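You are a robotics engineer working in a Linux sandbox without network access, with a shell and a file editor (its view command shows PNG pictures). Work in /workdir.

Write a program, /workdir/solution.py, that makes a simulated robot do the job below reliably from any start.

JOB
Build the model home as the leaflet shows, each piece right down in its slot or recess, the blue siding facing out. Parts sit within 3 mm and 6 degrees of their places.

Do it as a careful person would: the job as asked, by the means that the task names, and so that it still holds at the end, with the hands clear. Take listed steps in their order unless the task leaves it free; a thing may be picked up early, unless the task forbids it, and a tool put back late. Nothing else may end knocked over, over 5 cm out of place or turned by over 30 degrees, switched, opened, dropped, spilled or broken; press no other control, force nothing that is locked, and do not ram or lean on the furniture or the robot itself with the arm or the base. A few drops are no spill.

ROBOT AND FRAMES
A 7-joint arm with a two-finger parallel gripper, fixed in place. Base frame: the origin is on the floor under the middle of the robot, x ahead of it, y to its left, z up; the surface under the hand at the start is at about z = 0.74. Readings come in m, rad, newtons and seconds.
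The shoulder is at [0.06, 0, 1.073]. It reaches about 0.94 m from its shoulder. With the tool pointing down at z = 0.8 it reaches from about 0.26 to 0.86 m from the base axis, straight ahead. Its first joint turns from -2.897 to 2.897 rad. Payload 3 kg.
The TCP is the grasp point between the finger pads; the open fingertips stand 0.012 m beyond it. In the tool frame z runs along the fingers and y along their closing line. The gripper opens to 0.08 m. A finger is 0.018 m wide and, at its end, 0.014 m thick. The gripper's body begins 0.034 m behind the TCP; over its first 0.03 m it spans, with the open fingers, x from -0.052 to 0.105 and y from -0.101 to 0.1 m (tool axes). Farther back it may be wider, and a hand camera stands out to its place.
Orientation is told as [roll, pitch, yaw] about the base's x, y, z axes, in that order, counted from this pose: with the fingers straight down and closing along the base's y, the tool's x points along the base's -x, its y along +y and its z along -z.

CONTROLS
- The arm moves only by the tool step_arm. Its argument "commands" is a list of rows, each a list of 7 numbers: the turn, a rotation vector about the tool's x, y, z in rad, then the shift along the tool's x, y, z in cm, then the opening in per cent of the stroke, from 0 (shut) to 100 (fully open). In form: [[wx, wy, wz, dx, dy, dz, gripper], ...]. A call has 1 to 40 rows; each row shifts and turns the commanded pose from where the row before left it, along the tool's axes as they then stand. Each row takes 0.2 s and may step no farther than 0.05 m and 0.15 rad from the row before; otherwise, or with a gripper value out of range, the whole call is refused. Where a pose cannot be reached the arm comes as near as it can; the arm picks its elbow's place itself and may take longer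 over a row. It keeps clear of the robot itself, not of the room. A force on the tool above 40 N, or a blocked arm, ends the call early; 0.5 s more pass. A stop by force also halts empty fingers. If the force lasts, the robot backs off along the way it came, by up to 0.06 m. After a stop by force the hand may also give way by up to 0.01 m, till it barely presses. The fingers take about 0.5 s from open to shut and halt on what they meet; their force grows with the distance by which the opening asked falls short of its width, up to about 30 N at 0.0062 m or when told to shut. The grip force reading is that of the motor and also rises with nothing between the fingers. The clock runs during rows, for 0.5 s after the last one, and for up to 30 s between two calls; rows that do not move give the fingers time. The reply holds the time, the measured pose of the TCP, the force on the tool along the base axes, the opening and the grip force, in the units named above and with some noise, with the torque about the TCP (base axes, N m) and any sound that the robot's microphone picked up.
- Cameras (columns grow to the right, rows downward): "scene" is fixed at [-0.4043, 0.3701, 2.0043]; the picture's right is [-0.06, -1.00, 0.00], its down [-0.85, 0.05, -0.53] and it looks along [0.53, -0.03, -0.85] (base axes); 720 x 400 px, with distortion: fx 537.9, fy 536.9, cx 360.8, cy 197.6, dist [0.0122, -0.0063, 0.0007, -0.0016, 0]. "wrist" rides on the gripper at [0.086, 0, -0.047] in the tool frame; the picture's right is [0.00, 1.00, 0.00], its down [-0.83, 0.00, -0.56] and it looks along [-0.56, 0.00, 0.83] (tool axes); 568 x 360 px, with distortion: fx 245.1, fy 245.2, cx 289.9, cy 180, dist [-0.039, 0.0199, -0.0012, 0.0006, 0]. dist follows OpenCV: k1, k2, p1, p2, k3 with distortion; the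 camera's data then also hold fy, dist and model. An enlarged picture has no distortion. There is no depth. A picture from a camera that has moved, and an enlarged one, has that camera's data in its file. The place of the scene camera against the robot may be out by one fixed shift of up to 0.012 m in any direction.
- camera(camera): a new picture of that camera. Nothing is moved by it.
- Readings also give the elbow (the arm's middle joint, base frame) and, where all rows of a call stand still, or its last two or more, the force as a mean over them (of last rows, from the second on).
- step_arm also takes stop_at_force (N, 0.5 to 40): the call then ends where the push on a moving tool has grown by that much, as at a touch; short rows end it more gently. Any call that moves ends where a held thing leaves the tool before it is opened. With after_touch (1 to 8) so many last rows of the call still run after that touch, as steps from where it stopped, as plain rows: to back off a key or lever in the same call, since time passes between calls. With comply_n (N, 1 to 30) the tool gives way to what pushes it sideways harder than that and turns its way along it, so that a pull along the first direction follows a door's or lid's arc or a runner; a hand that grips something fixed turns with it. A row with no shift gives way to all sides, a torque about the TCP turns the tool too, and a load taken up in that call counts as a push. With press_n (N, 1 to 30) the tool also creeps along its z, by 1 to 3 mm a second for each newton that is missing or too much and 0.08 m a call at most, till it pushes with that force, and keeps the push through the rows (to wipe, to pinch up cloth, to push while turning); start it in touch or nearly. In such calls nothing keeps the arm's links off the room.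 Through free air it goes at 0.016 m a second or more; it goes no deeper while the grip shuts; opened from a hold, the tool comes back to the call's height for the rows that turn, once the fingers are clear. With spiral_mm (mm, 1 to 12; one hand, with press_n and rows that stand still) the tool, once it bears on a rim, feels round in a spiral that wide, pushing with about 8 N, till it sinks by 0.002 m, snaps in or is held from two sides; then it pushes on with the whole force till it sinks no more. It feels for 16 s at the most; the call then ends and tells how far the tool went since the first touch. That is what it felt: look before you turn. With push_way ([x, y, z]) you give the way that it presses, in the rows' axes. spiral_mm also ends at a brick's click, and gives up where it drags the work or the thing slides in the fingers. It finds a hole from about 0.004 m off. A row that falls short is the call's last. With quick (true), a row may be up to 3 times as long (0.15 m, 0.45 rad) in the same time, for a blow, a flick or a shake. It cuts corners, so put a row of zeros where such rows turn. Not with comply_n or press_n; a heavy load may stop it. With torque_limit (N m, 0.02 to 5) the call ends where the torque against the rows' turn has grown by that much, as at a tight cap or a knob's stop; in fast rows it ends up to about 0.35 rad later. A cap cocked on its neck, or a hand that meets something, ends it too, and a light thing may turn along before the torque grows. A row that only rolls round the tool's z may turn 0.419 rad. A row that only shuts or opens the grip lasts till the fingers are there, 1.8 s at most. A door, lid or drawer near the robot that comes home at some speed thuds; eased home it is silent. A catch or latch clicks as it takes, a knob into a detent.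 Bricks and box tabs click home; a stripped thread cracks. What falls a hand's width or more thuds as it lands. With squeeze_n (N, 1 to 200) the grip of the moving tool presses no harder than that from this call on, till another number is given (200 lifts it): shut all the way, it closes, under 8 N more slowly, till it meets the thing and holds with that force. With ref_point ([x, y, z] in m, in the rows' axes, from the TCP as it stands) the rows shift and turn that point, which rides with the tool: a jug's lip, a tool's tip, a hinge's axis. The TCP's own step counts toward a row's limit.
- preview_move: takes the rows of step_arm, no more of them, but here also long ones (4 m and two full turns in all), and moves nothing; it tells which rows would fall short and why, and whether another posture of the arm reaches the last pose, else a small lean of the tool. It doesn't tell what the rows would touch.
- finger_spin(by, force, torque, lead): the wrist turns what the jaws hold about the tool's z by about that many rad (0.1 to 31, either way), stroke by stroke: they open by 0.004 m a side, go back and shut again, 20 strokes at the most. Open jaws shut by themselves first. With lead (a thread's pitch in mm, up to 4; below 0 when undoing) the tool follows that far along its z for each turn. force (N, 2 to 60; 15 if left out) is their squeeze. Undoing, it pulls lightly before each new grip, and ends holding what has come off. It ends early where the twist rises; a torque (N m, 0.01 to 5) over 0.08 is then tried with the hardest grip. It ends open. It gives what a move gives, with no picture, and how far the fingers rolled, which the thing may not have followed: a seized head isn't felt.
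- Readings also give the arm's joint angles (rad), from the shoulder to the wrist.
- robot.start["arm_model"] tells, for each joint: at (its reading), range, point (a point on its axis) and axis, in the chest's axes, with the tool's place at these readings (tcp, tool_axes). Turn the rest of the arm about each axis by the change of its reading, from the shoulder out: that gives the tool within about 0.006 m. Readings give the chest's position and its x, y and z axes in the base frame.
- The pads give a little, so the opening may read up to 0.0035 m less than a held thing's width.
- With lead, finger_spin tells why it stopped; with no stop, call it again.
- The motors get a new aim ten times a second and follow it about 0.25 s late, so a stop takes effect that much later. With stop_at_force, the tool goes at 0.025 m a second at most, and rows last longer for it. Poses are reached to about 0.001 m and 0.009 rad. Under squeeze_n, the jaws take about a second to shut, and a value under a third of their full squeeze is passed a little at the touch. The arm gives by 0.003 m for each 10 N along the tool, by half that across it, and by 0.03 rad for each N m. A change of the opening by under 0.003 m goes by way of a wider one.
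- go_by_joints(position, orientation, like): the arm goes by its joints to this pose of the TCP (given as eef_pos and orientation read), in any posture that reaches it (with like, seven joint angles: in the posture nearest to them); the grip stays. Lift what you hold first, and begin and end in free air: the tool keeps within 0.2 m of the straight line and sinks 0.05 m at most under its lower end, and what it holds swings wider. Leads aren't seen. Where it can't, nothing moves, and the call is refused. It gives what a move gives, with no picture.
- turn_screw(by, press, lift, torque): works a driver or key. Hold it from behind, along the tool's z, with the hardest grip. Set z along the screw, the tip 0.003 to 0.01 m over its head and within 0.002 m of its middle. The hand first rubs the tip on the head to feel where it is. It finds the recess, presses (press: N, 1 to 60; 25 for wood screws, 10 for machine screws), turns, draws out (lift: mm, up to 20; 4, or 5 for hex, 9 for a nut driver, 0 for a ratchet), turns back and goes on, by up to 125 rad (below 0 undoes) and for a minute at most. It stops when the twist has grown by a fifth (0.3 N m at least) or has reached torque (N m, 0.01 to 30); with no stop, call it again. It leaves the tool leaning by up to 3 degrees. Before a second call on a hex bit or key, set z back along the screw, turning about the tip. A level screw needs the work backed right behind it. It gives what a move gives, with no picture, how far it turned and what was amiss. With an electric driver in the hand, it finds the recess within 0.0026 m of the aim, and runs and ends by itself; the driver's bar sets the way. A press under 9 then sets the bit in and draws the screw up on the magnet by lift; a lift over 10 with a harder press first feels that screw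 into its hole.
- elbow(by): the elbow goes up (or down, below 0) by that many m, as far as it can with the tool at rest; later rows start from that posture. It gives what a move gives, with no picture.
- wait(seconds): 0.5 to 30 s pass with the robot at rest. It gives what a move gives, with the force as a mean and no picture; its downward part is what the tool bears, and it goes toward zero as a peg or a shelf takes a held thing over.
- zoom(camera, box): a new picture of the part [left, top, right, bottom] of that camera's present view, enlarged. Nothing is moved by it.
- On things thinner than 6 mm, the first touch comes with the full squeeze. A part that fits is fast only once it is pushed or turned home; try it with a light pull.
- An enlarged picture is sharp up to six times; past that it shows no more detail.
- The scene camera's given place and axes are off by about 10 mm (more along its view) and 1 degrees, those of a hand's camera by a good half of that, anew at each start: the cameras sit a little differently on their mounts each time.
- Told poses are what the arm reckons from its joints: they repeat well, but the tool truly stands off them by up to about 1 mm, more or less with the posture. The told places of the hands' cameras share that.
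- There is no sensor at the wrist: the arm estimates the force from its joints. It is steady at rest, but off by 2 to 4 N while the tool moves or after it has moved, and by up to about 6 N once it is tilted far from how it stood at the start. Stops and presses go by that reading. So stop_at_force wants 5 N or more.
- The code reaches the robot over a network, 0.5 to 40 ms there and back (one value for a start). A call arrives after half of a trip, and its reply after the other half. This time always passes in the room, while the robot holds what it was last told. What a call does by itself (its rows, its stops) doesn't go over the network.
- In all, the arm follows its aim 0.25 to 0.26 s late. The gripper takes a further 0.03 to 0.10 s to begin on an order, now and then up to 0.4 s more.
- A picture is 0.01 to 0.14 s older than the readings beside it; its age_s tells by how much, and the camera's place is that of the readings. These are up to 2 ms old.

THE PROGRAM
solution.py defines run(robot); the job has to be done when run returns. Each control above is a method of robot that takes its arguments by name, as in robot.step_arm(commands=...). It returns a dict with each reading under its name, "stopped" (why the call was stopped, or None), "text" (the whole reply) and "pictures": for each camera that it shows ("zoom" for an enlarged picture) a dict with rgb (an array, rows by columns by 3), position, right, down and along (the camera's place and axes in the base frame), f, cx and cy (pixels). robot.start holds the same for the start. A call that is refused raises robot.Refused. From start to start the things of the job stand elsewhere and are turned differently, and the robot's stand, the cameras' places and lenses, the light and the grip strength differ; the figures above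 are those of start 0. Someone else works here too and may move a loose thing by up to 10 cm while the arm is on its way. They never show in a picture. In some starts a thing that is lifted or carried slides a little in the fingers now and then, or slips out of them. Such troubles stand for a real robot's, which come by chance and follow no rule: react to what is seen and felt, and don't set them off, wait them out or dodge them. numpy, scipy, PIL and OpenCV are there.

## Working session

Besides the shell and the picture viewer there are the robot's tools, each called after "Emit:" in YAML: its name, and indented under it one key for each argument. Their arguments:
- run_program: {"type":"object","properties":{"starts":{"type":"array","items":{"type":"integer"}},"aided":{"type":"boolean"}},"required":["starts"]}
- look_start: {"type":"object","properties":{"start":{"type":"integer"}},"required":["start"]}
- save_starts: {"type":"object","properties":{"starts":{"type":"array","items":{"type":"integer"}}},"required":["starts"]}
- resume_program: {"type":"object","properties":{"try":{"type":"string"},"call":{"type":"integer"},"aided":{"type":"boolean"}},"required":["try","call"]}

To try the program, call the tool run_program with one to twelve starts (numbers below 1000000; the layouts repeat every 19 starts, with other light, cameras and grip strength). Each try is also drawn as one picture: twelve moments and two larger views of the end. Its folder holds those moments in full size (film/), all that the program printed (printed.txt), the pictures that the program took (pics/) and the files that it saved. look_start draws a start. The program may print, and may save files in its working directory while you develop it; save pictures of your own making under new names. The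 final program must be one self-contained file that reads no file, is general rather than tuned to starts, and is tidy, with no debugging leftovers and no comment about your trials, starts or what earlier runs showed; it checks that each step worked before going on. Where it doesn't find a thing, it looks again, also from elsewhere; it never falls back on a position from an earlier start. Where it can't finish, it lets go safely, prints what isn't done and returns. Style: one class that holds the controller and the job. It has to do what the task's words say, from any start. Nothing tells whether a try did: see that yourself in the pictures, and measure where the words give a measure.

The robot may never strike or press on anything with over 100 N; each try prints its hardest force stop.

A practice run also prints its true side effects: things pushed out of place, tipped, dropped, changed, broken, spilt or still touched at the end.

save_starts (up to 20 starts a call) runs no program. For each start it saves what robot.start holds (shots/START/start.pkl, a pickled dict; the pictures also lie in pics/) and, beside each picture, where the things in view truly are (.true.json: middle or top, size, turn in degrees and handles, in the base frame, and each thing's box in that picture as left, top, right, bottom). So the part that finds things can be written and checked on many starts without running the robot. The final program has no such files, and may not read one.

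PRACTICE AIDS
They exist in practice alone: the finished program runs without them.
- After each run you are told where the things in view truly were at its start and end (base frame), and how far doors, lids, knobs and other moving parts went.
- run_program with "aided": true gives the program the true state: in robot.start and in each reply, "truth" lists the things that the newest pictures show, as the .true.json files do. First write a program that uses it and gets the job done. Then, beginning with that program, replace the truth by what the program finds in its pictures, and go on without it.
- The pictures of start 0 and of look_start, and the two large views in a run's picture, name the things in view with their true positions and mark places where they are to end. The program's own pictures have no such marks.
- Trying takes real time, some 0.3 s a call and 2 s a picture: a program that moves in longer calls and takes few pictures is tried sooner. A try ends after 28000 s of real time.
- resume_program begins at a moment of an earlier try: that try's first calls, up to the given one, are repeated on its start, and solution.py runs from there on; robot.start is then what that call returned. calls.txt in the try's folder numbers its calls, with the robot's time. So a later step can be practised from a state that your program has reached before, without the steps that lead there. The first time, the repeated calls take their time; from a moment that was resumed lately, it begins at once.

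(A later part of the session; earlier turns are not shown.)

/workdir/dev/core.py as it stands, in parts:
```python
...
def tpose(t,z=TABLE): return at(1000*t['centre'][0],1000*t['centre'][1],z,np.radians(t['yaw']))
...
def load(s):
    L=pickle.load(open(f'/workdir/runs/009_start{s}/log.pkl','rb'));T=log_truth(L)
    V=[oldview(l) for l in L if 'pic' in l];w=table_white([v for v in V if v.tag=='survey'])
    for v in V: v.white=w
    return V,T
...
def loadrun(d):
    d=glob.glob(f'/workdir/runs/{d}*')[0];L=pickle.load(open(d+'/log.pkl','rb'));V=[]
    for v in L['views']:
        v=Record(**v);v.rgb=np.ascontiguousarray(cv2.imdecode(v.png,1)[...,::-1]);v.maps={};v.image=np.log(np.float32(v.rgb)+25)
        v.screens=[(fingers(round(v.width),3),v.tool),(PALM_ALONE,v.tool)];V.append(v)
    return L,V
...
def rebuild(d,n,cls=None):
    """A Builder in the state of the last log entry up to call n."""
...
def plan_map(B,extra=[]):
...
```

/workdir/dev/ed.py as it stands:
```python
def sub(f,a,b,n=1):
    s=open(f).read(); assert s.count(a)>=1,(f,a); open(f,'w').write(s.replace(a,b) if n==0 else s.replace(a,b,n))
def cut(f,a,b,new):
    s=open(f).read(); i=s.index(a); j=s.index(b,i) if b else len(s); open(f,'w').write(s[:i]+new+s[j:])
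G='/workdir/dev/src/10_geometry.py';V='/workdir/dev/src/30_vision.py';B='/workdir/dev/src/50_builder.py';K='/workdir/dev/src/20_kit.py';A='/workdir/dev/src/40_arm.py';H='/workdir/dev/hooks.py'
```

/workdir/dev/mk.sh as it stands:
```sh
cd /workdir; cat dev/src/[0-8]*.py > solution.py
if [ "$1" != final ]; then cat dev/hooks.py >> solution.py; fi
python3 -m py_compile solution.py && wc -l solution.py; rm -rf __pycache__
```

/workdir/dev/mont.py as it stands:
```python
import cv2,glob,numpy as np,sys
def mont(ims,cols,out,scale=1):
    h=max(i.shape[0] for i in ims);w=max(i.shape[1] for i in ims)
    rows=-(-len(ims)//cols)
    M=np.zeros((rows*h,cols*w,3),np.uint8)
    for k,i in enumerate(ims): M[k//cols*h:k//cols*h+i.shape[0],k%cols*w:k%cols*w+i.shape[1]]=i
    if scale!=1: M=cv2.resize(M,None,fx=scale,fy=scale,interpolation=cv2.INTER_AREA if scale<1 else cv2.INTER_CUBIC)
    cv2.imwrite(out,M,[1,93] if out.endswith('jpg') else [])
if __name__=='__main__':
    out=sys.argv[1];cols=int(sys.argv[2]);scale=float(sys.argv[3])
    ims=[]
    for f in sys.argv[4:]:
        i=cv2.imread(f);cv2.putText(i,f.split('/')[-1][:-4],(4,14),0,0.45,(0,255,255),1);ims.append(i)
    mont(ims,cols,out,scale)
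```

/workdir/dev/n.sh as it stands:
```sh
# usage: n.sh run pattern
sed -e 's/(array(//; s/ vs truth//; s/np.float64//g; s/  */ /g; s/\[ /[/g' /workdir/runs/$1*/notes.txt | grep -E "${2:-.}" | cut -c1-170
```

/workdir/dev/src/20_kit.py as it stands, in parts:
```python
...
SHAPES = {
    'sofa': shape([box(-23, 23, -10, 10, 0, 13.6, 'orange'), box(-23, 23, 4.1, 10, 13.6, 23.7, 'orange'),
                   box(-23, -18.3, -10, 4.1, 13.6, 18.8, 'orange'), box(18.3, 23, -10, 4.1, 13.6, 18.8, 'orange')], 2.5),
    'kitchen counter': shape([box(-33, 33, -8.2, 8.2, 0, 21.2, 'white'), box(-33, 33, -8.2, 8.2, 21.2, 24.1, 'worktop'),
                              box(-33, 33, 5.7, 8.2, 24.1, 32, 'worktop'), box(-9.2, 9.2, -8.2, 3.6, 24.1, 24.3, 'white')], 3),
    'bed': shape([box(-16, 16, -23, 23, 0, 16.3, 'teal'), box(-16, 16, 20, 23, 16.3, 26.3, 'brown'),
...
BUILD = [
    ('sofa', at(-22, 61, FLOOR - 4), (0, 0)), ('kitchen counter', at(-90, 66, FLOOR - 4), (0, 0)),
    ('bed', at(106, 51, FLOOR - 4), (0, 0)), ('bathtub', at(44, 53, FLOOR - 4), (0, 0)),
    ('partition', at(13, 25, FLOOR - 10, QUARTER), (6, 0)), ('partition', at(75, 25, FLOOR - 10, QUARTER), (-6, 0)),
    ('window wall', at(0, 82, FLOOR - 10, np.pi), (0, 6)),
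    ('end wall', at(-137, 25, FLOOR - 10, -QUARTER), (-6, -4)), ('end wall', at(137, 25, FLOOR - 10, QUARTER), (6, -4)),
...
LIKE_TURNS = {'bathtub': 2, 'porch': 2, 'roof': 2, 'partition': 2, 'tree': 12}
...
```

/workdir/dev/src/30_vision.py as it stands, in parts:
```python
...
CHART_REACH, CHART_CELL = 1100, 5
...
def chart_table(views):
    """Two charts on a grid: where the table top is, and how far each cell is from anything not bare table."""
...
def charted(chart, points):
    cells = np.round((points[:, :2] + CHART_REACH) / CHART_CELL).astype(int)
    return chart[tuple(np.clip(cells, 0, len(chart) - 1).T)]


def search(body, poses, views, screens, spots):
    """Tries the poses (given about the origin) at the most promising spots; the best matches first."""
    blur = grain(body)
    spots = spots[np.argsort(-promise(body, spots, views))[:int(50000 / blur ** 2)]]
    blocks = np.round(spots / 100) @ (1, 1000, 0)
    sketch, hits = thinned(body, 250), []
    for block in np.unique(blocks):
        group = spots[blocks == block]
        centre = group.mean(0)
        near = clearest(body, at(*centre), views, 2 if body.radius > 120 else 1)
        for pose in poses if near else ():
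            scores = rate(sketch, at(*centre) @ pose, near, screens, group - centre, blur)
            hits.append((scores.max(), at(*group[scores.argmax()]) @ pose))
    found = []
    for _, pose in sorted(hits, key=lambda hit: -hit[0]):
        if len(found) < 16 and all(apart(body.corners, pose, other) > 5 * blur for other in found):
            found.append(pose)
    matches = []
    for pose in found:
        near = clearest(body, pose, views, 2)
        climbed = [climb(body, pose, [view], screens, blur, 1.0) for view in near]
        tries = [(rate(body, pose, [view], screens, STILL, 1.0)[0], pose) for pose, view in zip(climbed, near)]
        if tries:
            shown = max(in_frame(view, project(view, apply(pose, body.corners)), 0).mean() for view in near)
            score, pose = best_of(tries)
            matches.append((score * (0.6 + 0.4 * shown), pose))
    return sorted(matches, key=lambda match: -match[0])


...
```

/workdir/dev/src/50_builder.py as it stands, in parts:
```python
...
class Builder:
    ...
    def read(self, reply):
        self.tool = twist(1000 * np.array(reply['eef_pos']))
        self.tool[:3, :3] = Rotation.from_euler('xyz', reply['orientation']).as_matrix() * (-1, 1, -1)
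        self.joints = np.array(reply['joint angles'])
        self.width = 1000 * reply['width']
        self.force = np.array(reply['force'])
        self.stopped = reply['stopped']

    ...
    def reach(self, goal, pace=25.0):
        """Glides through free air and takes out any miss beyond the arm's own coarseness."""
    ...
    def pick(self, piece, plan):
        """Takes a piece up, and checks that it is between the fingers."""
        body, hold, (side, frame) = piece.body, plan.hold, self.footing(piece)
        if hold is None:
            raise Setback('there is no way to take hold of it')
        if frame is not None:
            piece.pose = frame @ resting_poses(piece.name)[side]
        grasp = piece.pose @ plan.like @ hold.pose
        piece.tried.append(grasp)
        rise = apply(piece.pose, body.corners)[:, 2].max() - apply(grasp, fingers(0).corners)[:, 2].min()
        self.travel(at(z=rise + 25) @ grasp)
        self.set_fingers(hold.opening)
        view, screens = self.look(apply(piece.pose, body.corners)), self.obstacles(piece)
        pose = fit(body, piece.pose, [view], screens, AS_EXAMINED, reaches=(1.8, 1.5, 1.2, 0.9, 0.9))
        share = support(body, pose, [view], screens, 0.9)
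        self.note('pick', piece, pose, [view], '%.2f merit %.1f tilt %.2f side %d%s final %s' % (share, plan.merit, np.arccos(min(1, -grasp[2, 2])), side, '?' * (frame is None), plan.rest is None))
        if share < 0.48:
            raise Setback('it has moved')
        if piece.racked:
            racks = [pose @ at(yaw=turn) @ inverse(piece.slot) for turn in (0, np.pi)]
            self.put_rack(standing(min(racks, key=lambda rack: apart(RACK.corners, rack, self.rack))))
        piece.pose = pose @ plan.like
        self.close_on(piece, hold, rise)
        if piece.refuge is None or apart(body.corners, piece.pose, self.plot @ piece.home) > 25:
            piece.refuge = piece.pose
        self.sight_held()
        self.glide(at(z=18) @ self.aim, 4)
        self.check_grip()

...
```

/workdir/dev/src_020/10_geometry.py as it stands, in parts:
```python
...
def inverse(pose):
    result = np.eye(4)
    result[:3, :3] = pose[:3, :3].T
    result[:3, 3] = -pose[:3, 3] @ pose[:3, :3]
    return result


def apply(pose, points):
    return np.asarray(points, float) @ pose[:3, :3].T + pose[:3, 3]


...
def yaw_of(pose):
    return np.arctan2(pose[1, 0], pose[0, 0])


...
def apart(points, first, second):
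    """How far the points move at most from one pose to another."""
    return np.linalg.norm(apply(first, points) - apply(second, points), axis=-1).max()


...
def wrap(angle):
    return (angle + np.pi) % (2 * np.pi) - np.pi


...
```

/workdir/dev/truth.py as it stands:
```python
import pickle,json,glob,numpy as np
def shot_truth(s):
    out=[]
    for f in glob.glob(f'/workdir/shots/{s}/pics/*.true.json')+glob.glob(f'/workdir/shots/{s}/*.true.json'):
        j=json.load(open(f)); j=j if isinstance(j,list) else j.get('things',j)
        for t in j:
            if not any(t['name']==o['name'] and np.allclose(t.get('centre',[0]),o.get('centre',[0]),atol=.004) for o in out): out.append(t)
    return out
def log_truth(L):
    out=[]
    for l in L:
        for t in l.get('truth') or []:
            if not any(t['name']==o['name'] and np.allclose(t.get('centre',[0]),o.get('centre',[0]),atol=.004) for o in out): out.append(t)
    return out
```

View /workdir/dev/a.jpg

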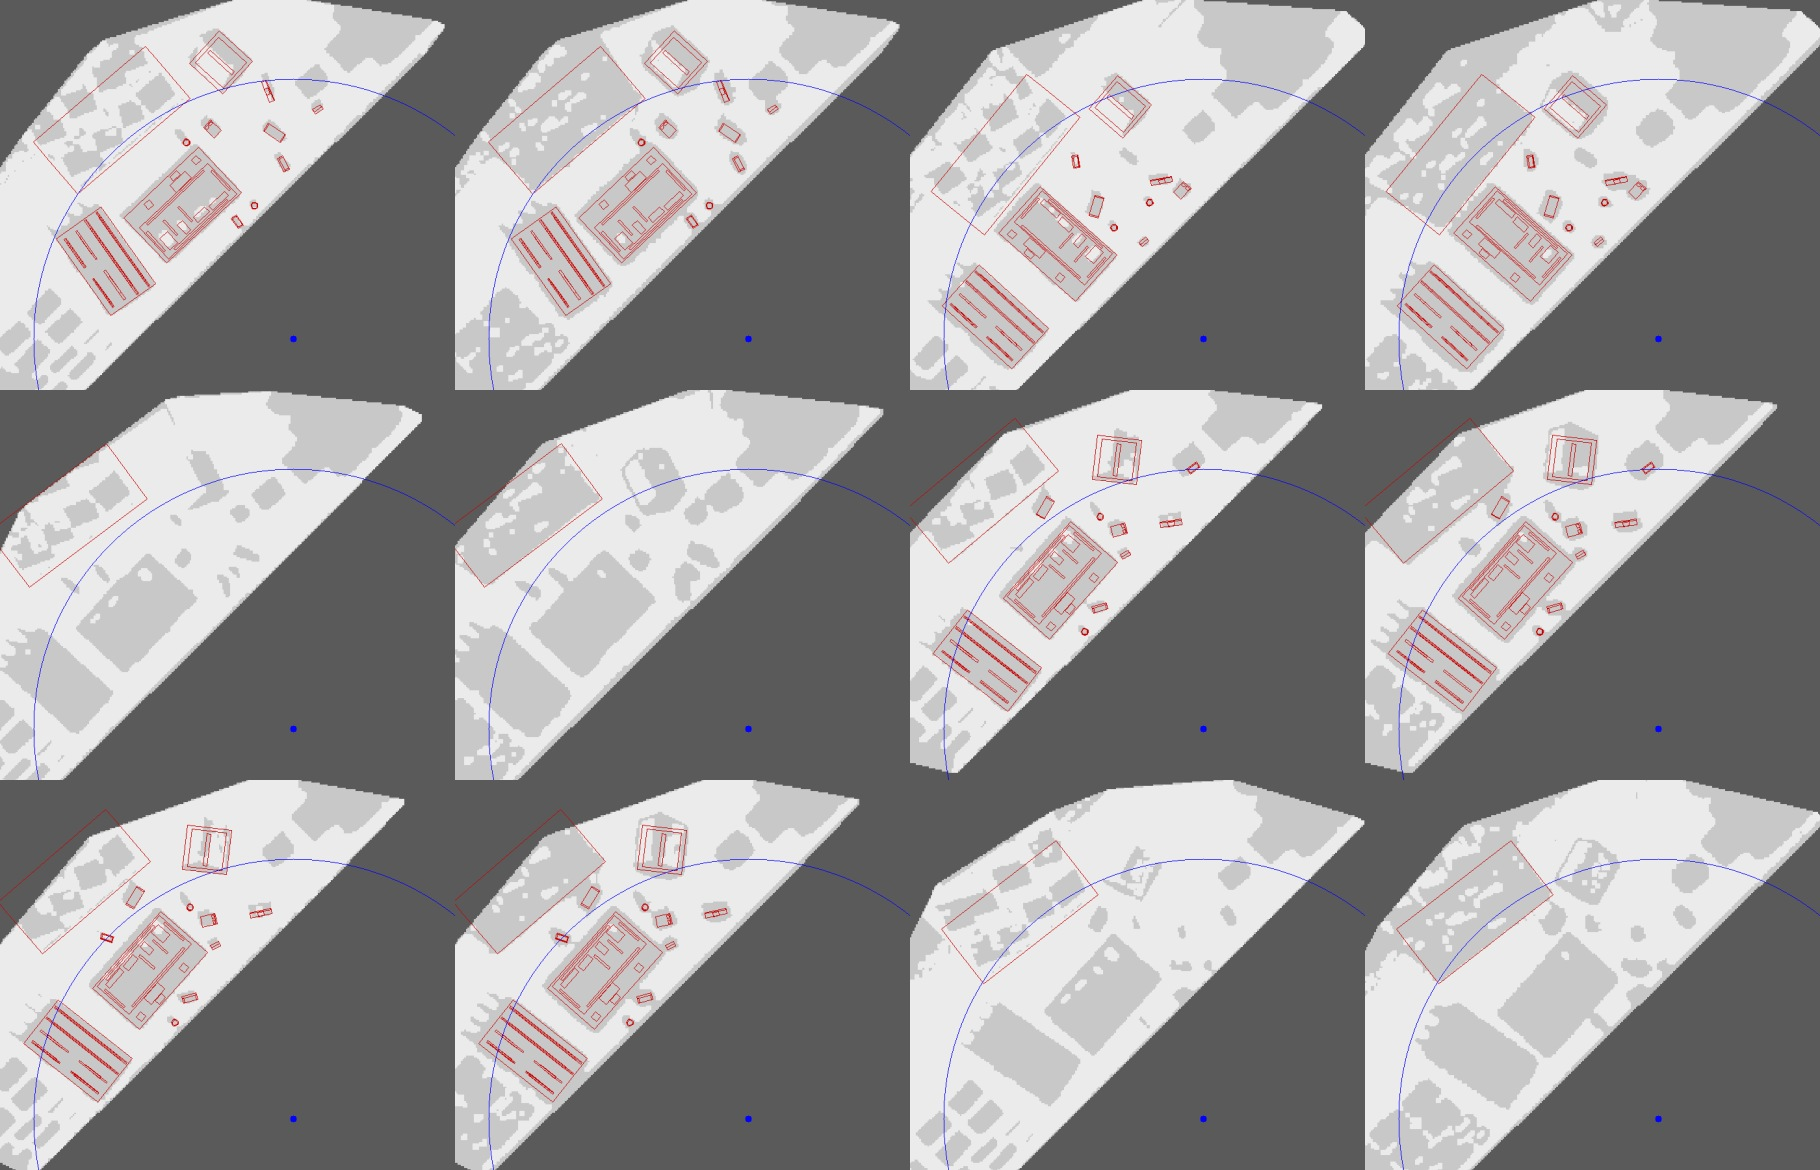

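```bash
cd /workdir; export OMP_NUM_THREADS=1; cat > /tmp/e.py <<'EOF'
exec(open('/workdir/dev/ed.py').read())
sub(V,'''def search(body, poses''','''def without_blot(room, point, reach):
    """The chart of room after a thing has left a point, if it stood there alone within some reach."""
    labels = cv2.connectedComponents(np.uint8(room == 0))[1]
    blot = labels == charted(labels, point[None])[0]
    if np.linalg.norm(CHART_CELL * np.argwhere(blot) - CHART_REACH - point[:2], axis=1).max() > reach:
        return room
    return CHART_CELL * cv2.distanceTransform(np.uint8(blot | (room > 0)), cv2.DIST_L2, 5)


def search(body, poses''')
sub(B,'''        if piece.refuge is None or apart(''','''        if piece.refuge is None:
            self.table_room = without_blot(self.table_room, piece.pose[:3, 3], body.radius + 45)
        if piece.refuge is None or apart(''')
EOF
python3 /tmp/e.py; cat > /tmp/t3.py <<'EOF'
exec(open('/workdir/dev/core.py').read())
ims=[]
for d in ['020_start128','020_start130','019_start121','020_start140']:
    B,e,L=rebuild(d,45)
    L,V=loadrun(d)
    B.table_top,B.table_room=chart_table(V[:10])
    for p in B.pieces:
        if p.pose is not None: B.table_room=without_blot(B.table_room,p.pose[:3,3],p.body.radius+45)
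    ims.append(plan_map(B))
mont(ims,2,'/workdir/dev/a.jpg',.65)
EOF
python3 /tmp/t3.py; sh dev/mk.sh; python3 dev/names.py; cp -r dev/src dev/src_021
```

```text
2006 solution.py
undefined set()
unused ['run', 'run']
no attr set()
```

View /workdir/dev/a.jpg

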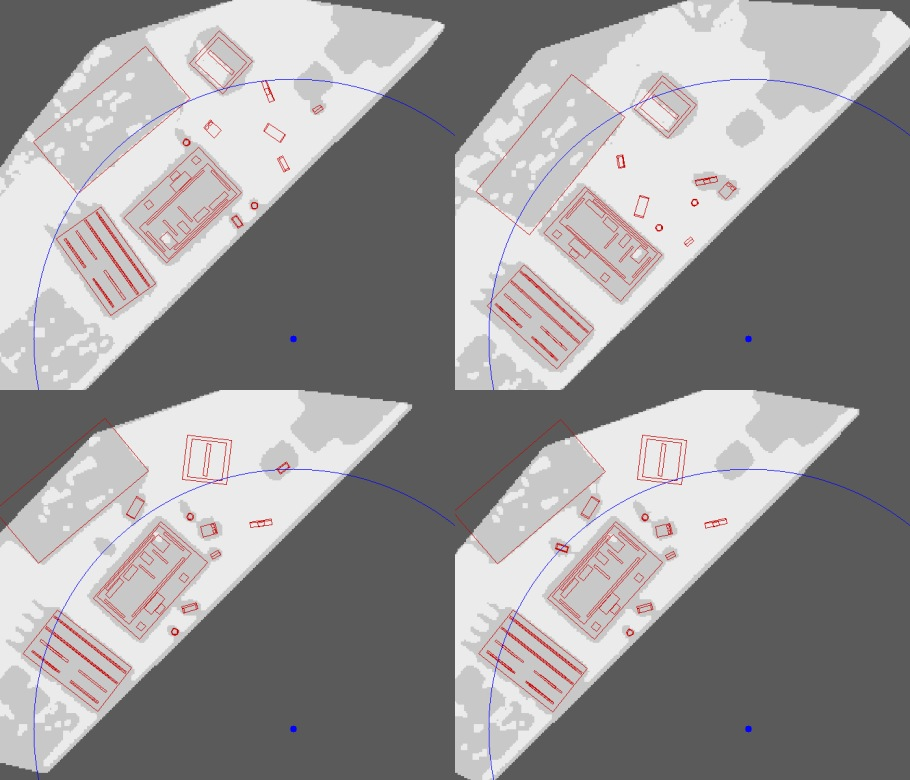

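Emit:
run_program:
  starts: [150,151,152,153,154,155,156,157,158,159,160,161]
  aided: true

```text
start 150: the program ran to its end; ended at 858 s after 589 calls; force stops 0; side effects: none; picture: runs/021_start150/film.png
truly, at the start (base frame, m): model plot middle [0.353, 0.37, 0.754], turned -42.0 degrees; model door wall middle [0.143, 0.504, 0.78], turned 35.0 degrees; model window wall middle [0.119, 0.538, 0.78], turned 35.0 degrees; model end wall middle [0.009, 0.563, 0.78], turned 35.0 degrees; model end wall middle [0.132, 0.65, 0.78], turned 35.0 degrees; model partition middle [0.034, 0.529, 0.78], turned 35.0 degrees; model partition middle [0.156, 0.615, 0.78], turned 35.0 degrees; model kitchen counter middle [0.558, 0.076, 0.756], turned 176.0 degrees; model sofa middle [0.28, 0.215, 0.752], turned -93.0 degrees; model bathtub middle [0.588, 0.306, 0.749], turned 137.0 degrees; model bed middle [0.429, 0.133, 0.753], turned -104.0 degrees; model porch middle [0.628, 0.117, 0.758], turned 109.0 degrees; model steps middle [0.546, 0.234, 0.748], turned -7.0 degrees; model tree middle [0.23, 0.255, 0.769], turned -2.0 degrees; model tree middle [0.494, 0.013, 0.769], turned -39.0 degrees; model roof middle [0.723, 0.353, 0.763], turned 72.0 degrees
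truly, at the end (base frame, m): model plot middle [0.353, 0.371, 0.754], turned -42.0 degrees; model door wall middle [0.332, 0.347, 0.791], turned -42.0 degrees; model window wall middle [0.408, 0.431, 0.791], turned 138.0 degrees; model end wall middle [0.268, 0.481, 0.791], turned -132.0 degrees; model partition middle [0.38, 0.381, 0.791], turned 48.0 degrees; model kitchen counter middle [0.33, 0.479, 0.78], turned -42.0 degrees; model sofa middle [0.377, 0.431, 0.776], turned -42.0 degrees; model bathtub middle [0.421, 0.381, 0.773], turned 138.0 degrees; model porch middle [0.282, 0.358, 0.768], turned -42.0 degrees; model steps middle [0.265, 0.34, 0.758], turned -42.0 degrees; model tree middle [0.212, 0.401, 0.779], turned 59.0 degrees; model tree middle [0.361, 0.267, 0.779], turned -66.0 degrees; model roof middle [0.425, 0.339, 0.84], turned 138.0 degrees; model leaflet middle [0.488, 0.58, 0.873], turned -44.0 degrees
The model home is built.

start 151: the program ran to its end; ended at 864 s after 581 calls; force stops 0; side effects: none; picture: runs/021_start151/film.png
truly, at the start (base frame, m): model plot middle [0.677, -0.064, 0.754], turned -90.0 degrees; model door wall middle [0.649, 0.141, 0.78], turned -1.0 degrees; model window wall middle [0.65, 0.183, 0.78], turned -1.0 degrees; model end wall middle [0.577, 0.268, 0.78], turned -1.0 degrees; model end wall middle [0.727, 0.265, 0.78], turned -1.0 degrees; model partition middle [0.576, 0.226, 0.78], turned -1.0 degrees; model partition middle [0.726, 0.223, 0.78], turned -1.0 degrees; model kitchen counter middle [0.526, -0.225, 0.756], turned 51.0 degrees; model sofa middle [0.528, -0.071, 0.752], turned -108.0 degrees; model bathtub middle [0.604, -0.342, 0.749], turned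 -5.0 degrees; model bed middle [0.579, -0.499, 0.753], turned -168.0 degrees; model porch middle [0.495, -0.359, 0.758], turned -171.0 degrees; model steps middle [0.555, -0.442, 0.748], turned -21.0 degrees; model tree middle [0.733, -0.409, 0.769], turned -179.0 degrees; model tree middle [0.649, -0.273, 0.769], turned 2.0 degrees; model roof middle [0.836, -0.41, 0.763], turned -2.0 degrees
truly, at the end (base frame, m): model plot middle [0.678, -0.064, 0.754], turned -90.0 degrees; model door wall middle [0.646, -0.064, 0.791], turned -90.0 degrees; model window wall middle [0.76, -0.064, 0.791], turned 90.0 degrees; model end wall middle [0.703, 0.073, 0.791], turned 180.0 degrees; model partition middle [0.703, -0.077, 0.791], turned 0.0 degrees; model kitchen counter middle [0.744, 0.025, 0.78], turned -90.0 degrees; model sofa middle [0.739, -0.042, 0.776], turned -90.0 degrees; model porch middle [0.621, -0.019, 0.768], turned -90.0 degrees; model tree middle [0.605, -0.138, 0.779], turned 159.0 degrees; model tree middle [0.606, 0.061, 0.779], turned -144.0 degrees; model roof middle [0.703, -0.138, 0.84], turned 90.0 degrees; model leaflet middle [0.98, -0.094, 0.873], turned -93.0 degrees; wall holder middle [0.651, 0.204, 0.748], turned -91.0 degrees
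sofa: it has moved
The model home is built.

start 152: the program ran to its end; ended at 806 s after 567 calls; force stops 0; side effects: none; picture: runs/021_start152/film.png
truly, at the start (base frame, m): model plot middle [0.399, 0.366, 0.754], turned 143.0 degrees; model door wall middle [0.2, 0.527, 0.78], turned 44.0 degrees; model window wall middle [0.171, 0.557, 0.78], turned 44.0 degrees; model end wall middle [0.059, 0.566, 0.78], turned 44.0 degrees; model end wall middle [0.167, 0.67, 0.78], turned 44.0 degrees; model partition middle [0.088, 0.536, 0.78], turned 44.0 degrees; model partition middle [0.197, 0.64, 0.78], turned 44.0 degrees; model kitchen counter middle [0.534, 0.021, 0.756], turned 136.0 degrees; model sofa middle [0.728, 0.085, 0.752], turned 101.0 degrees; model bathtub middle [0.385, 0.14, 0.749], turned -25.0 degrees; model bed middle [0.558, 0.123, 0.753], turned 102.0 degrees; model porch middle [0.614, 0.188, 0.758], turned 54.0 degrees; model steps middle [0.628, -0.111, 0.748], turned 169.0 degrees; model tree middle [0.201, 0.25, 0.769], turned 25.0 degrees; model tree middle [0.466, 0.126, 0.769], turned 95.0 degrees; model roof middle [0.771, 0.251, 0.763], turned -97.0 degrees
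truly, at the end (base frame, m): model plot middle [0.399, 0.366, 0.754], turned 143.0 degrees; model door wall middle [0.418, 0.391, 0.791], turned 142.0 degrees; model window wall middle [0.349, 0.301, 0.791], turned -38.0 degrees; model end wall middle [0.492, 0.263, 0.791], turned 53.0 degrees; model partition middle [0.373, 0.354, 0.791], turned 53.0 degrees; model sofa middle [0.38, 0.304, 0.776], turned 142.0 degrees; model porch middle [0.469, 0.383, 0.768], turned 142.0 degrees; model tree middle [0.542, 0.347, 0.779], turned 23.0 degrees; model tree middle [0.384, 0.468, 0.779], turned 175.0 degrees; model roof middle [0.324, 0.392, 0.84], turned -38.0 degrees; model leaflet middle [0.543, 0.576, 0.873], turned -43.0 degrees; wall holder middle [0.157, 0.573, 0.748], turned -46.0 degrees
The model home is built.

start 153: the program ran to its end; ended at 907 s after 604 calls; force stops 0; side effects: none; picture: runs/021_start153/film.png
truly, at the start (base frame, m): model plot middle [0.407, 0.48, 0.754], turned -43.0 degrees; model door wall middle [0.247, 0.675, 0.78], turned 48.0 degrees; model window wall middle [0.216, 0.703, 0.78], turned 48.0 degrees; model end wall middle [0.103, 0.704, 0.78], turned 48.0 degrees; model end wall middle [0.204, 0.815, 0.78], turned 48.0 degrees; model partition middle [0.134, 0.676, 0.78], turned 48.0 degrees; model partition middle [0.235, 0.787, 0.78], turned 48.0 degrees; model kitchen counter middle [0.493, 0.214, 0.756], turned 8.0 degrees; model sofa middle [0.572, 0.338, 0.752], turned -39.0 degrees; model bathtub middle [0.541, 0.188, 0.749], turned 137.0 degrees; model bed middle [0.718, 0.166, 0.753], turned -140.0 degrees; model porch middle [0.59, 0.15, 0.758], turned -114.0 degrees;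 model steps middle [0.691, 0.359, 0.748], turned 51.0 degrees; model tree middle [0.479, 0.664, 0.769], turned -65.0 degrees; model tree middle [0.513, 0.573, 0.769], turned -151.0 degrees; model roof middle [0.816, 0.295, 0.763], turned 27.0 degrees
truly, at the end (base frame, m): model plot middle [0.408, 0.477, 0.754], turned -43.0 degrees; model door wall middle [0.386, 0.453, 0.791], turned -43.0 degrees; model window wall middle [0.464, 0.537, 0.791], turned 137.0 degrees; model end wall middle [0.325, 0.588, 0.791], turned -133.0 degrees; model partition middle [0.434, 0.486, 0.791], turned 47.0 degrees; model kitchen counter middle [0.387, 0.586, 0.78], turned -43.0 degrees; model sofa middle [0.434, 0.536, 0.776], turned -43.0 degrees; model porch middle [0.336, 0.467, 0.768], turned -43.0 degrees; model tree middle [0.413, 0.373, 0.779], turned -126.0 degrees; model roof middle [0.48, 0.445, 0.84], turned 137.0 degrees
bed: it has moved
The model home is built.

start 154: the program ran to its end; ended at 932 s after 611 calls; force stops 0; side effects: none; picture: runs/021_start154/film.png
truly, at the start (base frame, m): model plot middle [0.476, 0.431, 0.754], turned -45.0 degrees; model door wall middle [0.278, 0.59, 0.78], turned 51.0 degrees; model window wall middle [0.245, 0.617, 0.78], turned 51.0 degrees; model end wall middle [0.132, 0.612, 0.78], turned 51.0 degrees; model end wall middle [0.227, 0.728, 0.78], turned 51.0 degrees; model partition middle [0.165, 0.585, 0.78], turned 51.0 degrees; model partition middle [0.26, 0.702, 0.78], turned 51.0 degrees; model kitchen counter middle [0.6, 0.219, 0.756], turned -14.0 degrees; model sofa middle [0.492, 0.17, 0.752], turned -31.0 degrees; model bathtub middle [0.67, 0.19, 0.749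], turned 77.0 degrees; model bed middle [0.717, -0.052, 0.753], turned -135.0 degrees; model porch middle [0.728, 0.06, 0.758], turned 172.0 degrees; model steps middle [0.612, 0.063, 0.748], turned -135.0 degrees; model tree middle [0.581, 0.118, 0.769], turned -62.0 degrees; model tree middle [0.598, 0.501, 0.769], turned -18.0 degrees; model roof middle [0.845, 0.246, 0.763], turned 81.0 degrees
truly, at the end (base frame, m): model plot middle [0.476, 0.431, 0.754], turned -45.0 degrees; model door wall middle [0.453, 0.409, 0.791], turned -45.0 degrees; model window wall middle [0.534, 0.49, 0.791], turned 135.0 degrees; model end wall middle [0.397, 0.546, 0.791], turned -134.0 degrees; model partition middle [0.503, 0.44, 0.791], turned 45.0 degrees; model sofa middle [0.504, 0.49, 0.776], turned -45.0 degrees; model porch middle [0.405, 0.423, 0.768], turned -45.0 degrees; model tree middle [0.479, 0.327, 0.779], turned -63.0 degrees; model roof middle [0.547, 0.396, 0.84], turned 136.0 degrees; model leaflet middle [0.654, 0.667, 0.873], turned -41.0 degrees
The model home is built.

start 155: the program ran to its end; ended at 976 s after 635 calls; force stops 0; side effects: none; picture: runs/021_start155/film.png
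truly, at the start (base frame, m): model plot middle [0.451, 0.337, 0.754], turned -44.0 degrees; model door wall middle [0.3, 0.512, 0.78], turned 38.0 degrees; model window wall middle [0.274, 0.545, 0.78], turned 38.0 degrees; model end wall middle [0.163, 0.566, 0.78], turned 38.0 degrees; model end wall middle [0.282, 0.658, 0.78], turned 38.0 degrees; model partition middle [0.189, 0.533, 0.78], turned 38.0 degrees; model partition middle [0.308, 0.624, 0.78], turned 38.0 degrees; model kitchen counter middle [0.706, 0.009, 0.756], turned 143.0 degrees; model sofa middle [0.597, -0.031, 0.752], turned -90.0 degrees; model bathtub middle [0.26, 0.29, 0.749], turned -98.0 degrees; model bed middle [0.674, -0.165, 0.753], turned 39.0 degrees; model porch middle [0.589, 0.416, 0.758], turned -15.0 degrees; model steps middle [0.451, 0.127, 0.748], turned -107.0 degrees; model tree middle [0.772, -0.019, 0.769], turned -122.0 degrees; model tree middle [0.511, 0.008, 0.769], turned -20.0 degrees; model roof middle [0.755, 0.187, 0.763], turned -89.0 degrees
truly, at the end (base frame, m): model plot middle [0.455, 0.331, 0.754], turned -45.0 degrees; model door wall middle [0.432, 0.308, 0.791], turned -45.0 degrees; model window wall middle [0.513, 0.389, 0.791], turned 135.0 degrees; model end wall middle [0.375, 0.445, 0.791], turned -135.0 degrees; model partition middle [0.482, 0.339, 0.791], turned 45.0 degrees; model kitchen counter middle [0.437, 0.441, 0.78], turned -45.0 degrees; model sofa middle [0.482, 0.389, 0.776], turned -44.0 degrees; model bathtub middle [0.523, 0.337, 0.773], turned -45.0 degrees; model porch middle [0.383, 0.322, 0.768], turned -45.0 degrees; model steps middle [0.365, 0.305, 0.758], turned -44.0 degrees; model tree middle [0.457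, 0.227, 0.779], turned -164.0 degrees; model tree middle [0.316, 0.368, 0.779], turned 40.0 degrees; model roof middle [0.526, 0.296, 0.84], turned -45.0 degrees
roof: it has moved
The model home is built.

start 156: the program ran to its end; ended at 924 s after 643 calls; force stops 0; side effects: none; picture: runs/021_start156/film.png
truly, at the start (base frame, m): model plot middle [0.395, 0.424, 0.754], turned 145.0 degrees; model door wall middle [0.181, 0.529, 0.78], turned 40.0 degrees; model window wall middle [0.155, 0.561, 0.78], turned 40.0 degrees; model end wall middle [0.043, 0.578, 0.78], turned 40.0 degrees; model end wall middle [0.159, 0.673, 0.78], turned 40.0 degrees; model partition middle [0.07, 0.545, 0.78], turned 40.0 degrees; model partition middle [0.185, 0.641, 0.78], turned 40.0 degrees; model kitchen counter middle [0.516, 0.196, 0.756], turned 61.0 degrees; model sofa middle [0.542, 0.092, 0.752], turned 149.0 degrees; model bathtub middle [0.606, -0.049, 0.749], turned -85.0 degrees; model bed middle [0.462, 0.129, 0.753], turned 92.0 degrees; model porch middle [0.625, 0.079, 0.758], turned -134.0 degrees; model steps middle [0.568, 0.16, 0.748], turned -109.0 degrees; model tree middle [0.295, 0.268, 0.769], turned -29.0 degrees; model tree middle [0.594, 0.013, 0.769], turned -74.0 degrees; model roof middle [0.677, 0.208, 0.763], turned -42.0 degrees
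truly, at the end (base frame, m): model plot middle [0.395, 0.423, 0.754], turned 145.0 degrees; model door wall middle [0.413, 0.45, 0.791], turned 145.0 degrees; model window wall middle [0.348, 0.356, 0.791], turned -35.0 degrees; model end wall middle [0.493, 0.324, 0.791], turned 55.0 degrees; model partition middle [0.37, 0.41, 0.791], turned 55.0 degrees; model kitchen counter middle [0.432, 0.318, 0.78], turned 145.0 degrees; model sofa middle [0.378, 0.36, 0.776], turned 145.0 degrees; model porch middle [0.464, 0.444, 0.768], turned 145.0 degrees; model steps middle [0.479, 0.464, 0.758], turned 145.0 degrees; model tree middle [0.375, 0.525, 0.779], turned 104.0 degrees; model tree middle [0.539, 0.411, 0.779], turned -50.0 degrees; model roof middle [0.32, 0.445, 0.84], turned -35.0 degrees; model leaflet middle [0.621, 0.579, 0.873], turned -38.0 degrees; wall holder middle [0.141, 0.577, 0.748], turned -50.0 degrees
end wall: it does not go into its place
The model home is built.

start 157: the program ran to its end; ended at 937 s after 628 calls; force stops 0; side effects: none; picture: runs/021_start157/film.png
truly, at the start (base frame, m): model plot middle [0.41, 0.528, 0.754], turned -141.0 degrees; model door wall middle [0.223, 0.646, 0.78], turned 32.0 degrees; model window wall middle [0.201, 0.682, 0.78], turned 32.0 degrees; model end wall middle [0.092, 0.713, 0.78], turned 32.0 degrees; model end wall middle [0.219, 0.793, 0.78], turned 32.0 degrees; model partition middle [0.115, 0.677, 0.78], turned 32.0 degrees; model partition middle [0.242, 0.757, 0.78], turned 32.0 degrees; model kitchen counter middle [0.555, 0.383, 0.756], turned 29.0 degrees; model sofa middle [0.464, 0.265, 0.752], turned 43.0 degrees; model bathtub middle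 [0.591, 0.156, 0.749], turned 64.0 degrees; model bed middle [0.522, 0.308, 0.753], turned -145.0 degrees; model porch middle [0.723, 0.498, 0.758], turned -78.0 degrees; model steps middle [0.458, 0.344, 0.748], turned 161.0 degrees; model tree middle [0.644, 0.251, 0.769], turned 57.0 degrees; model tree middle [0.644, 0.484, 0.769], turned -163.0 degrees; model roof middle [0.775, 0.329, 0.763], turned -24.0 degrees
truly, at the end (base frame, m): model plot middle [0.409, 0.519, 0.754], turned -142.0 degrees; model door wall middle [0.389, 0.544, 0.791], turned -142.0 degrees; model window wall middle [0.46, 0.455, 0.791], turned 38.0 degrees; model end wall middle [0.532, 0.584, 0.791], turned 128.0 degrees; model kitchen counter middle [0.52, 0.524, 0.78], turned -141.0 degrees; model sofa middle [0.464, 0.485, 0.776], turned -142.0 degrees; model porch middle [0.41, 0.591, 0.768], turned 38.0 degrees; model steps middle [0.394, 0.611, 0.758], turned -142.0 degrees; model tree middle [0.306, 0.529, 0.779], turned 113.0 degrees; model tree middle [0.463, 0.653, 0.779], turned -166.0 degrees; model roof middle [0.366, 0.453, 0.84], turned 38.0 degrees; wall holder middle [0.189, 0.699, 0.748], turned -58.0 degrees; model leaflet middle [0.597, 0.78, 0.873], turned -52.0 degrees
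sofa: it has moved
The model home is built.

start 158: the program ran to its end; ended at 906 s after 604 calls; force stops 0; side effects: none; picture: runs/021_start158/film.png
truly, at the start (base frame, m): model plot middle [0.443, 0.475, 0.754], turned -45.0 degrees; model door wall middle [0.279, 0.625, 0.78], turned 49.0 degrees; model window wall middle [0.247, 0.653, 0.78], turned 49.0 degrees; model end wall middle [0.135, 0.652, 0.78], turned 49.0 degrees; model end wall middle [0.234, 0.765, 0.78], turned 49.0 degrees; model partition middle [0.166, 0.624, 0.78], turned 49.0 degrees; model partition middle [0.266, 0.737, 0.78], turned 49.0 degrees; model kitchen counter middle [0.255, 0.453, 0.756], turned 98.0 degrees; model sofa middle [0.71, 0.203, 0.752], turned -172.0 degrees; model bathtub middle [0.71, 0.395, 0.749], turned 87.0 degrees; model bed middle [0.644, 0.027, 0.753], turned 107.0 degrees; model porch middle [0.416, 0.298, 0.758], turned 145.0 degrees; model steps middle [0.645, 0.251, 0.748], turned -73.0 degrees; model tree middle [0.587, 0.258, 0.769], turned -69.0 degrees; model tree middle [0.449, 0.235, 0.769], turned 141.0 degrees; model roof middle [0.885, 0.252, 0.763], turned -166.0 degrees
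truly, at the end (base frame, m): model plot middle [0.443, 0.475, 0.754], turned -45.0 degrees; model door wall middle [0.421, 0.452, 0.791], turned -45.0 degrees; model window wall middle [0.501, 0.533, 0.791], turned 136.0 degrees; model end wall middle [0.363, 0.589, 0.791], turned -135.0 degrees; model end wall middle [0.559, 0.397, 0.791], turned 45.0 degrees; model partition middle [0.47, 0.484, 0.791], turned 46.0 degrees; model kitchen counter middle [0.425, 0.585, 0.78], turned -44.0 degrees; model sofa middle [0.47, 0.534, 0.776], turned -45.0 degrees; model bed middle [0.555, 0.437, 0.777], turned -45.0 degrees; model porch middle [0.372, 0.466, 0.768], turned -44.0 degrees; model steps middle [0.354, 0.449, 0.758], turned -44.0 degrees; model tree middle [0.446, 0.371, 0.779], turned 17.0 degrees; model tree middle [0.304, 0.511, 0.779], turned -152.0 degrees; model roof middle [0.515, 0.44, 0.84], turned 135.0 degrees; model leaflet middle [0.606, 0.749, 0.873], turned -42.0 degrees; wall holder middle [0.23, 0.668, 0.748], turned -42.0 degrees
kitchen counter: it has moved
The model home is built.

start 159: the program ran to its end; ended at 912 s after 616 calls; force stops 0; side effects: none; picture: runs/021_start159/film.png
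truly, at the start (base frame, m): model plot middle [0.518, 0.442, 0.754], turned -41.0 degrees; model door wall middle [0.319, 0.626, 0.78], turned 52.0 degrees; model window wall middle [0.286, 0.652, 0.78], turned 52.0 degrees; model end wall middle [0.173, 0.644, 0.78], turned 52.0 degrees; model end wall middle [0.265, 0.762, 0.78], turned 52.0 degrees; model partition middle [0.207, 0.618, 0.78], turned 52.0 degrees; model partition middle [0.299, 0.737, 0.78], turned 52.0 degrees; model kitchen counter middle [0.693, 0.102, 0.756], turned -81.0 degrees; model sofa middle [0.433, 0.319, 0.752], turned -74.0 degrees; model bathtub middle [0.618, 0.575, 0.749], turned -17.0 degrees; model bed middle [0.673, 0.262, 0.753], turned -167.0 degrees; model porch middle [0.741, 0.489, 0.758], turned 149.0 degrees; model steps middle [0.596, 0.241, 0.748], turned -62.0 degrees; model tree middle [0.36, 0.367, 0.769], turned -98.0 degrees; model tree middle [0.715, 0.32, 0.769], turned -13.0 degrees; model roof middle [0.89, 0.268, 0.763], turned -6.0 degrees
truly, at the end (base frame, m): model plot middle [0.518, 0.439, 0.754], turned -41.0 degrees; model door wall middle [0.497, 0.416, 0.791], turned -41.0 degrees; model window wall middle [0.572, 0.501, 0.791], turned 139.0 degrees; model end wall middle [0.432, 0.549, 0.791], turned -131.0 degrees; model partition middle [0.544, 0.45, 0.791], turned 49.0 degrees; model kitchen counter middle [0.494, 0.548, 0.78], turned -41.0 degrees; model sofa middle [0.542, 0.5, 0.776], turned -41.0 degrees; model porch middle [0.447, 0.426, 0.768], turned 138.0 degrees; model steps middle [0.43, 0.408, 0.758], turned -41.0 degrees; model tree middle [0.377, 0.468, 0.779], turned -61.0 degrees; model tree middle [0.527, 0.336,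 0.779], turned -69.0 degrees; model roof middle [0.592, 0.408, 0.84], turned -41.0 degrees; model leaflet middle [0.781, 0.674, 0.873], turned -50.0 degrees
The model home is built.

start 160: the program ran to its end; ended at 807 s after 561 calls; force stops 0; side effects: none; picture: runs/021_start160/film.png
truly, at the start (base frame, m): model plot middle [0.333, 0.351, 0.754], turned 133.0 degrees; model door wall middle [0.215, 0.546, 0.78], turned 51.0 degrees; model window wall middle [0.182, 0.573, 0.78], turned 51.0 degrees; model end wall middle [0.07, 0.567, 0.78], turned 51.0 degrees; model end wall middle [0.164, 0.684, 0.78], turned 51.0 degrees; model partition middle [0.102, 0.541, 0.78], turned 51.0 degrees; model partition middle [0.196, 0.657, 0.78], turned 51.0 degrees; model kitchen counter middle [0.419, 0.074, 0.756], turned -13.0 degrees; model sofa middle [0.586, 0.172, 0.752], turned 139.0 degrees; model bathtub middle [0.238, 0.25, 0.749], turned 151.0 degrees; model bed middle [0.502, 0.159, 0.753], turned -74.0 degrees; model porch middle [0.563, -0.076, 0.758], turned -39.0 degrees; model steps middle [0.602, 0.32, 0.748], turned 38.0 degrees; model tree middle [0.638, 0.027, 0.769], turned -138.0 degrees; model tree middle [0.564, 0.009, 0.769], turned -31.0 degrees; model roof middle [0.683, 0.248, 0.763], turned 60.0 degrees
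truly, at the end (base frame, m): model plot middle [0.333, 0.351, 0.754], turned 133.0 degrees; model door wall middle [0.356, 0.373, 0.791], turned 133.0 degrees; model window wall middle [0.272, 0.295, 0.791], turned -47.0 degrees; model end wall middle [0.408, 0.233, 0.791], turned 43.0 degrees; model partition middle [0.306, 0.343, 0.791], turned 43.0 degrees; model kitchen counter middle [0.346, 0.24, 0.78], turned 133.0 degrees; model sofa middle [0.303, 0.293, 0.776], turned 133.0 degrees; model porch middle [0.405, 0.356, 0.768], turned 133.0 degrees; model steps middle [0.423, 0.373, 0.758], turned 133.0 degrees; model tree middle [0.334, 0.454, 0.779], turned -71.0 degrees; model tree middle [0.471, 0.309, 0.779], turned -60.0 degrees; model roof middle [0.263, 0.388, 0.84], turned 133.0 degrees; model leaflet middle [0.538, 0.629, 0.873], turned -50.0 degrees; wall holder middle [0.166, 0.586, 0.748], turned -39.0 degrees
The model home is built.

start 161: the program ran to its end; ended at 873 s after 575 calls; force stops 0; side effects: none; picture: runs/021_start161/film.png
truly, at the start (base frame, m): model plot middle [0.477, 0.421, 0.754], turned -45.0 degrees; model door wall middle [0.332, 0.586, 0.78], turned 45.0 degrees; model window wall middle [0.302, 0.615, 0.78], turned 45.0 degrees; model end wall middle [0.19, 0.621, 0.78], turned 45.0 degrees; model end wall middle [0.296, 0.728, 0.78], turned 45.0 degrees; model partition middle [0.22, 0.592, 0.78], turned 45.0 degrees; model partition middle [0.325, 0.698, 0.78], turned 45.0 degrees; model kitchen counter middle [0.597, 0.533, 0.756], turned -148.0 degrees; model sofa middle [0.354, 0.348, 0.752], turned -41.0 degrees; model bathtub middle [0.465, 0.224, 0.749], turned -95.0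 degrees; model bed middle [0.515, 0.174, 0.753], turned 67.0 degrees; model porch middle [0.771, 0.425, 0.758], turned -68.0 degrees; model steps middle [0.711, 0.098, 0.748], turned -39.0 degrees; model tree middle [0.4, 0.306, 0.769], turned 58.0 degrees; model tree middle [0.743, 0.357, 0.769], turned -31.0 degrees; model roof middle [0.775, 0.217, 0.763], turned -118.0 degrees
truly, at the end (base frame, m): model plot middle [0.478, 0.419, 0.754], turned -45.0 degrees; model door wall middle [0.456, 0.397, 0.791], turned -45.0 degrees; model window wall middle [0.536, 0.478, 0.791], turned 135.0 degrees; model end wall middle [0.399, 0.534, 0.791], turned -135.0 degrees; model partition middle [0.505, 0.428, 0.791], turned 45.0 degrees; model kitchen counter middle [0.461, 0.53, 0.78], turned -45.0 degrees; model sofa middle [0.506, 0.478, 0.776], turned -45.0 degrees; model porch middle [0.406, 0.412, 0.768], turned -45.0 degrees; model tree middle [0.481, 0.316, 0.779], turned -92.0 degrees; model roof middle [0.55, 0.385, 0.84], turned -45.0 degrees; wall holder middle [0.288, 0.63, 0.748], turned -45.0 degrees
kitchen counter: it has moved
The model home is built.
```

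```bash
cd /workdir; export OMP_NUM_THREADS=1; cat > dev/verify.py <<'EOF'
exec(open('/workdir/dev/core.py').read())
Z=dict(zip(['sofa','kitchen counter','bed','bathtub','roof','porch','steps','tree'],[776,780,777,773,840.5,768,758,779]))
for d in sorted(glob.glob(f'/workdir/runs/{sys.argv[1]}*')):
    L=pickle.load(open(d+'/log.pkl','rb'));last={}
    T=[(v['n'],v['truth']) for v in L['views'] if v['truth']]
    when={}
    for e in L['log']:
        if e['kind']=='inspect': when[e['step']]=e['n']
    for n,tr in T:
        P=[t for t in tr if t['name']=='model plot']
        if not P: continue
        back=inverse(tpose(P[0]))
        for step,(name,home,_) in enumerate(BUILD):
            if n<when.get(step,1e9)-1: continue
            for t in tr:
                if t['name']=='model '+name:
                    c=apply(back,1000*np.array(t['centre']));off=c[:2]-apply(home,SHAPES[name].middle)[:2]
                    if np.linalg.norm(off)<20:
                        like=LIKE_TURNS.get(name,1)
                        last[step]=(np.linalg.norm(off),c[2]+740-Z.get(name,791),0 if name=='tree' else np.degrees(wrap(like*(np.radians(t['yaw']-P[0]['yaw'])-yaw_of(home))))/like,t['tilt'])
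    bad=[(BUILD[s][0],np.round(last[s],1)) if s in last else (BUILD[s][0],'unseen') for s in range(15) if s not in last or last[s][0]>2.3 or abs(last[s][1])>1 or abs(last[s][2])>3 or last[s][3]>2]
    print(d[-12:],'worst',np.round(abs(np.array(list(last.values()))).max(0),1),bad)
EOF
python3 dev/verify.py 021; sh dev/n.sh 021_start156 'end wall|>>>' | grep -v ' held ' | head -70
```

```text
021_start150 worst [1.3 0.5 1.  0. ] []
021_start151 worst [1.4 0.5 0.  0. ] []
021_start152 worst [1.7 0.5 1.  0. ] []
021_start153 worst [0.9 0.5 1.  0. ] []
021_start154 worst [1.3 0.5 1.  0. ] []
021_start155 worst [1.1 0.5 1.  0. ] []
021_start156 worst [1.3 0.5 0.  0. ] []
021_start157 worst [1.8 0.5 1.  0. ] []
021_start158 worst [1.9 0.5 1.  0. ] []
021_start159 worst [1.6 0.5 1.  0. ] []
021_start160 worst [1.2 0.5 0.  0. ] []
021_start161 worst [1.9 0.5 0.  0. ] []
#281 t411 examine end wall 1.80 1.63 [-0.5 0. -0.1] yaw -0.5 tilt 0
#284 t414 pick end wall 0.99 merit 24.4 tilt 0.00 side 0 final True [-0.4 0.6 0. ] yaw -0.5 tilt 0
#287 t418 grasp end wall 5.5 z 0.1
#301 t436 down end wall 0.5 True off [4.2 -6.3 10.5] [-0. -0. -0.]
#301 t436 gauge end wall 0.5
#303 t438 entry end wall (0, 0) off [0.1 -0.2 13.3] [-0. -2. -0.]
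#304 t444 down end wall 0.0 True off [0. -0.2 0. ] [-0. -2. -0.]
#305 t446 down end wall 0.0 True off [-0.1 -0.1 0. ] [-0. -2. -0.]
#312 t454 examine end wall 1.88 1.73 [-0.3 1. 1.6] yaw -0.1 tilt 0
#313 t454 inspect end wall lift 1.7 shift 0.9 tilt 0.0 off [-0.8 -0.4 1.6] [-0. -0. 3.]
#318 t462 examine end wall 1.74 1.56 [-1.1 0.8 -0.6] yaw -0.5 tilt 0
#321 t466 pick end wall 0.75 merit 23.7 tilt 0.00 side 0 final True [-1.2 1.5 0. ] yaw -0.5 tilt 0
#324 t471 grasp end wall 5.5 z -0.5
#337 t489 down end wall 0.8 True off [4.3 6.3 10.8] [-2. 2. 0.]
#337 t489 gauge end wall 0.8
#339 t491 entry end wall (0, 0) off [0.3 0.1 13. ] [-2. 2. 0.]
#340 t493 down end wall 10.9 True off [-0. 0.1 10.9] [-2. 2. 0.]
#344 t496 entry end wall (-0.8, 0) off [2.6 -0.2 16.8] [0. 105. 3.]
#349 t500 entry end wall (1.3, 0.9) off [2.8 0.5 17. ] [0. 105. 4.]
#354 t504 entry end wall (-1.3, -0.9) off [2.1 -0.5 17.3] [0. 105. 6.]
#359 t508 entry end wall (1.3, -0.9) off [2.2 -0.6 17.6] [-0. 105. -2.]
#364 t512 entry end wall (-1.3, 0.9) off [2.5 0.7 16.8] [-0. 105. -3.]
#369 t516 entry end wall (3, 0) off [1.3 -0.5 17. ] [-0. 105. -4.]
#374 t520 entry end wall (-3, 0) off [2. -0.5 16.7] [-0. 105. -3.]
#376 >>> end wall: it does not go into its place
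#384 t539 down end wall 0.6 True off [96.4 207. -0.4] [-0. 0. 2878.]
#384 t539 gauge end wall 0.6
#386 t541 entry end wall (0, 0) off [94.8 200.7 1.6] [-0. 0. 2878.]
#387 t546 down end wall 0.1 True off [94.6 200.9 -10.9] [-0. 0. 2878.]
#388 t548 down end wall 0.1 True off [94.9 201.2 -11.1] [3. 1. 2878.]
#396 t561 examine end wall 1.61 1.45 1.58 1.60 [-0.4 0.7 -0.6] yaw -0.3 tilt 0
#399 t567 pick end wall 0.98 merit 23.2 tilt 0.00 side 0 final True [0.1 1. 0. ] yaw -0.3 tilt 0
#402 t571 grasp end wall 5.9 z -0.1
#415 t591 down end wall 0.2 True off [-4.4 -6.4 10.2] [-2. -0. 2.]
#415 t591 gauge end wall 0.2
#417 t594 entry end wall (0, 0) off [-0.1 -0. 13. ] [-2. -0. 2.]
#418 t599 down end wall 0.0 True off [0.2 -0.1 0. ] [-2. -0. 2.]
#419 t601 down end wall 0.0 True off [0.1 -0.2 0. ] [-2. 2. 2.]
#427 t613 examine end wall 2.00 1.73 [-1.3 -0. -0.4] yaw 0.1 tilt 0
#428 t613 inspect end wall lift -0.3 shift 1.1 tilt 0.2 off [1.1 0.1 -0.4] [-2. 2. 4.]
#643 >>> The model home is built.
```

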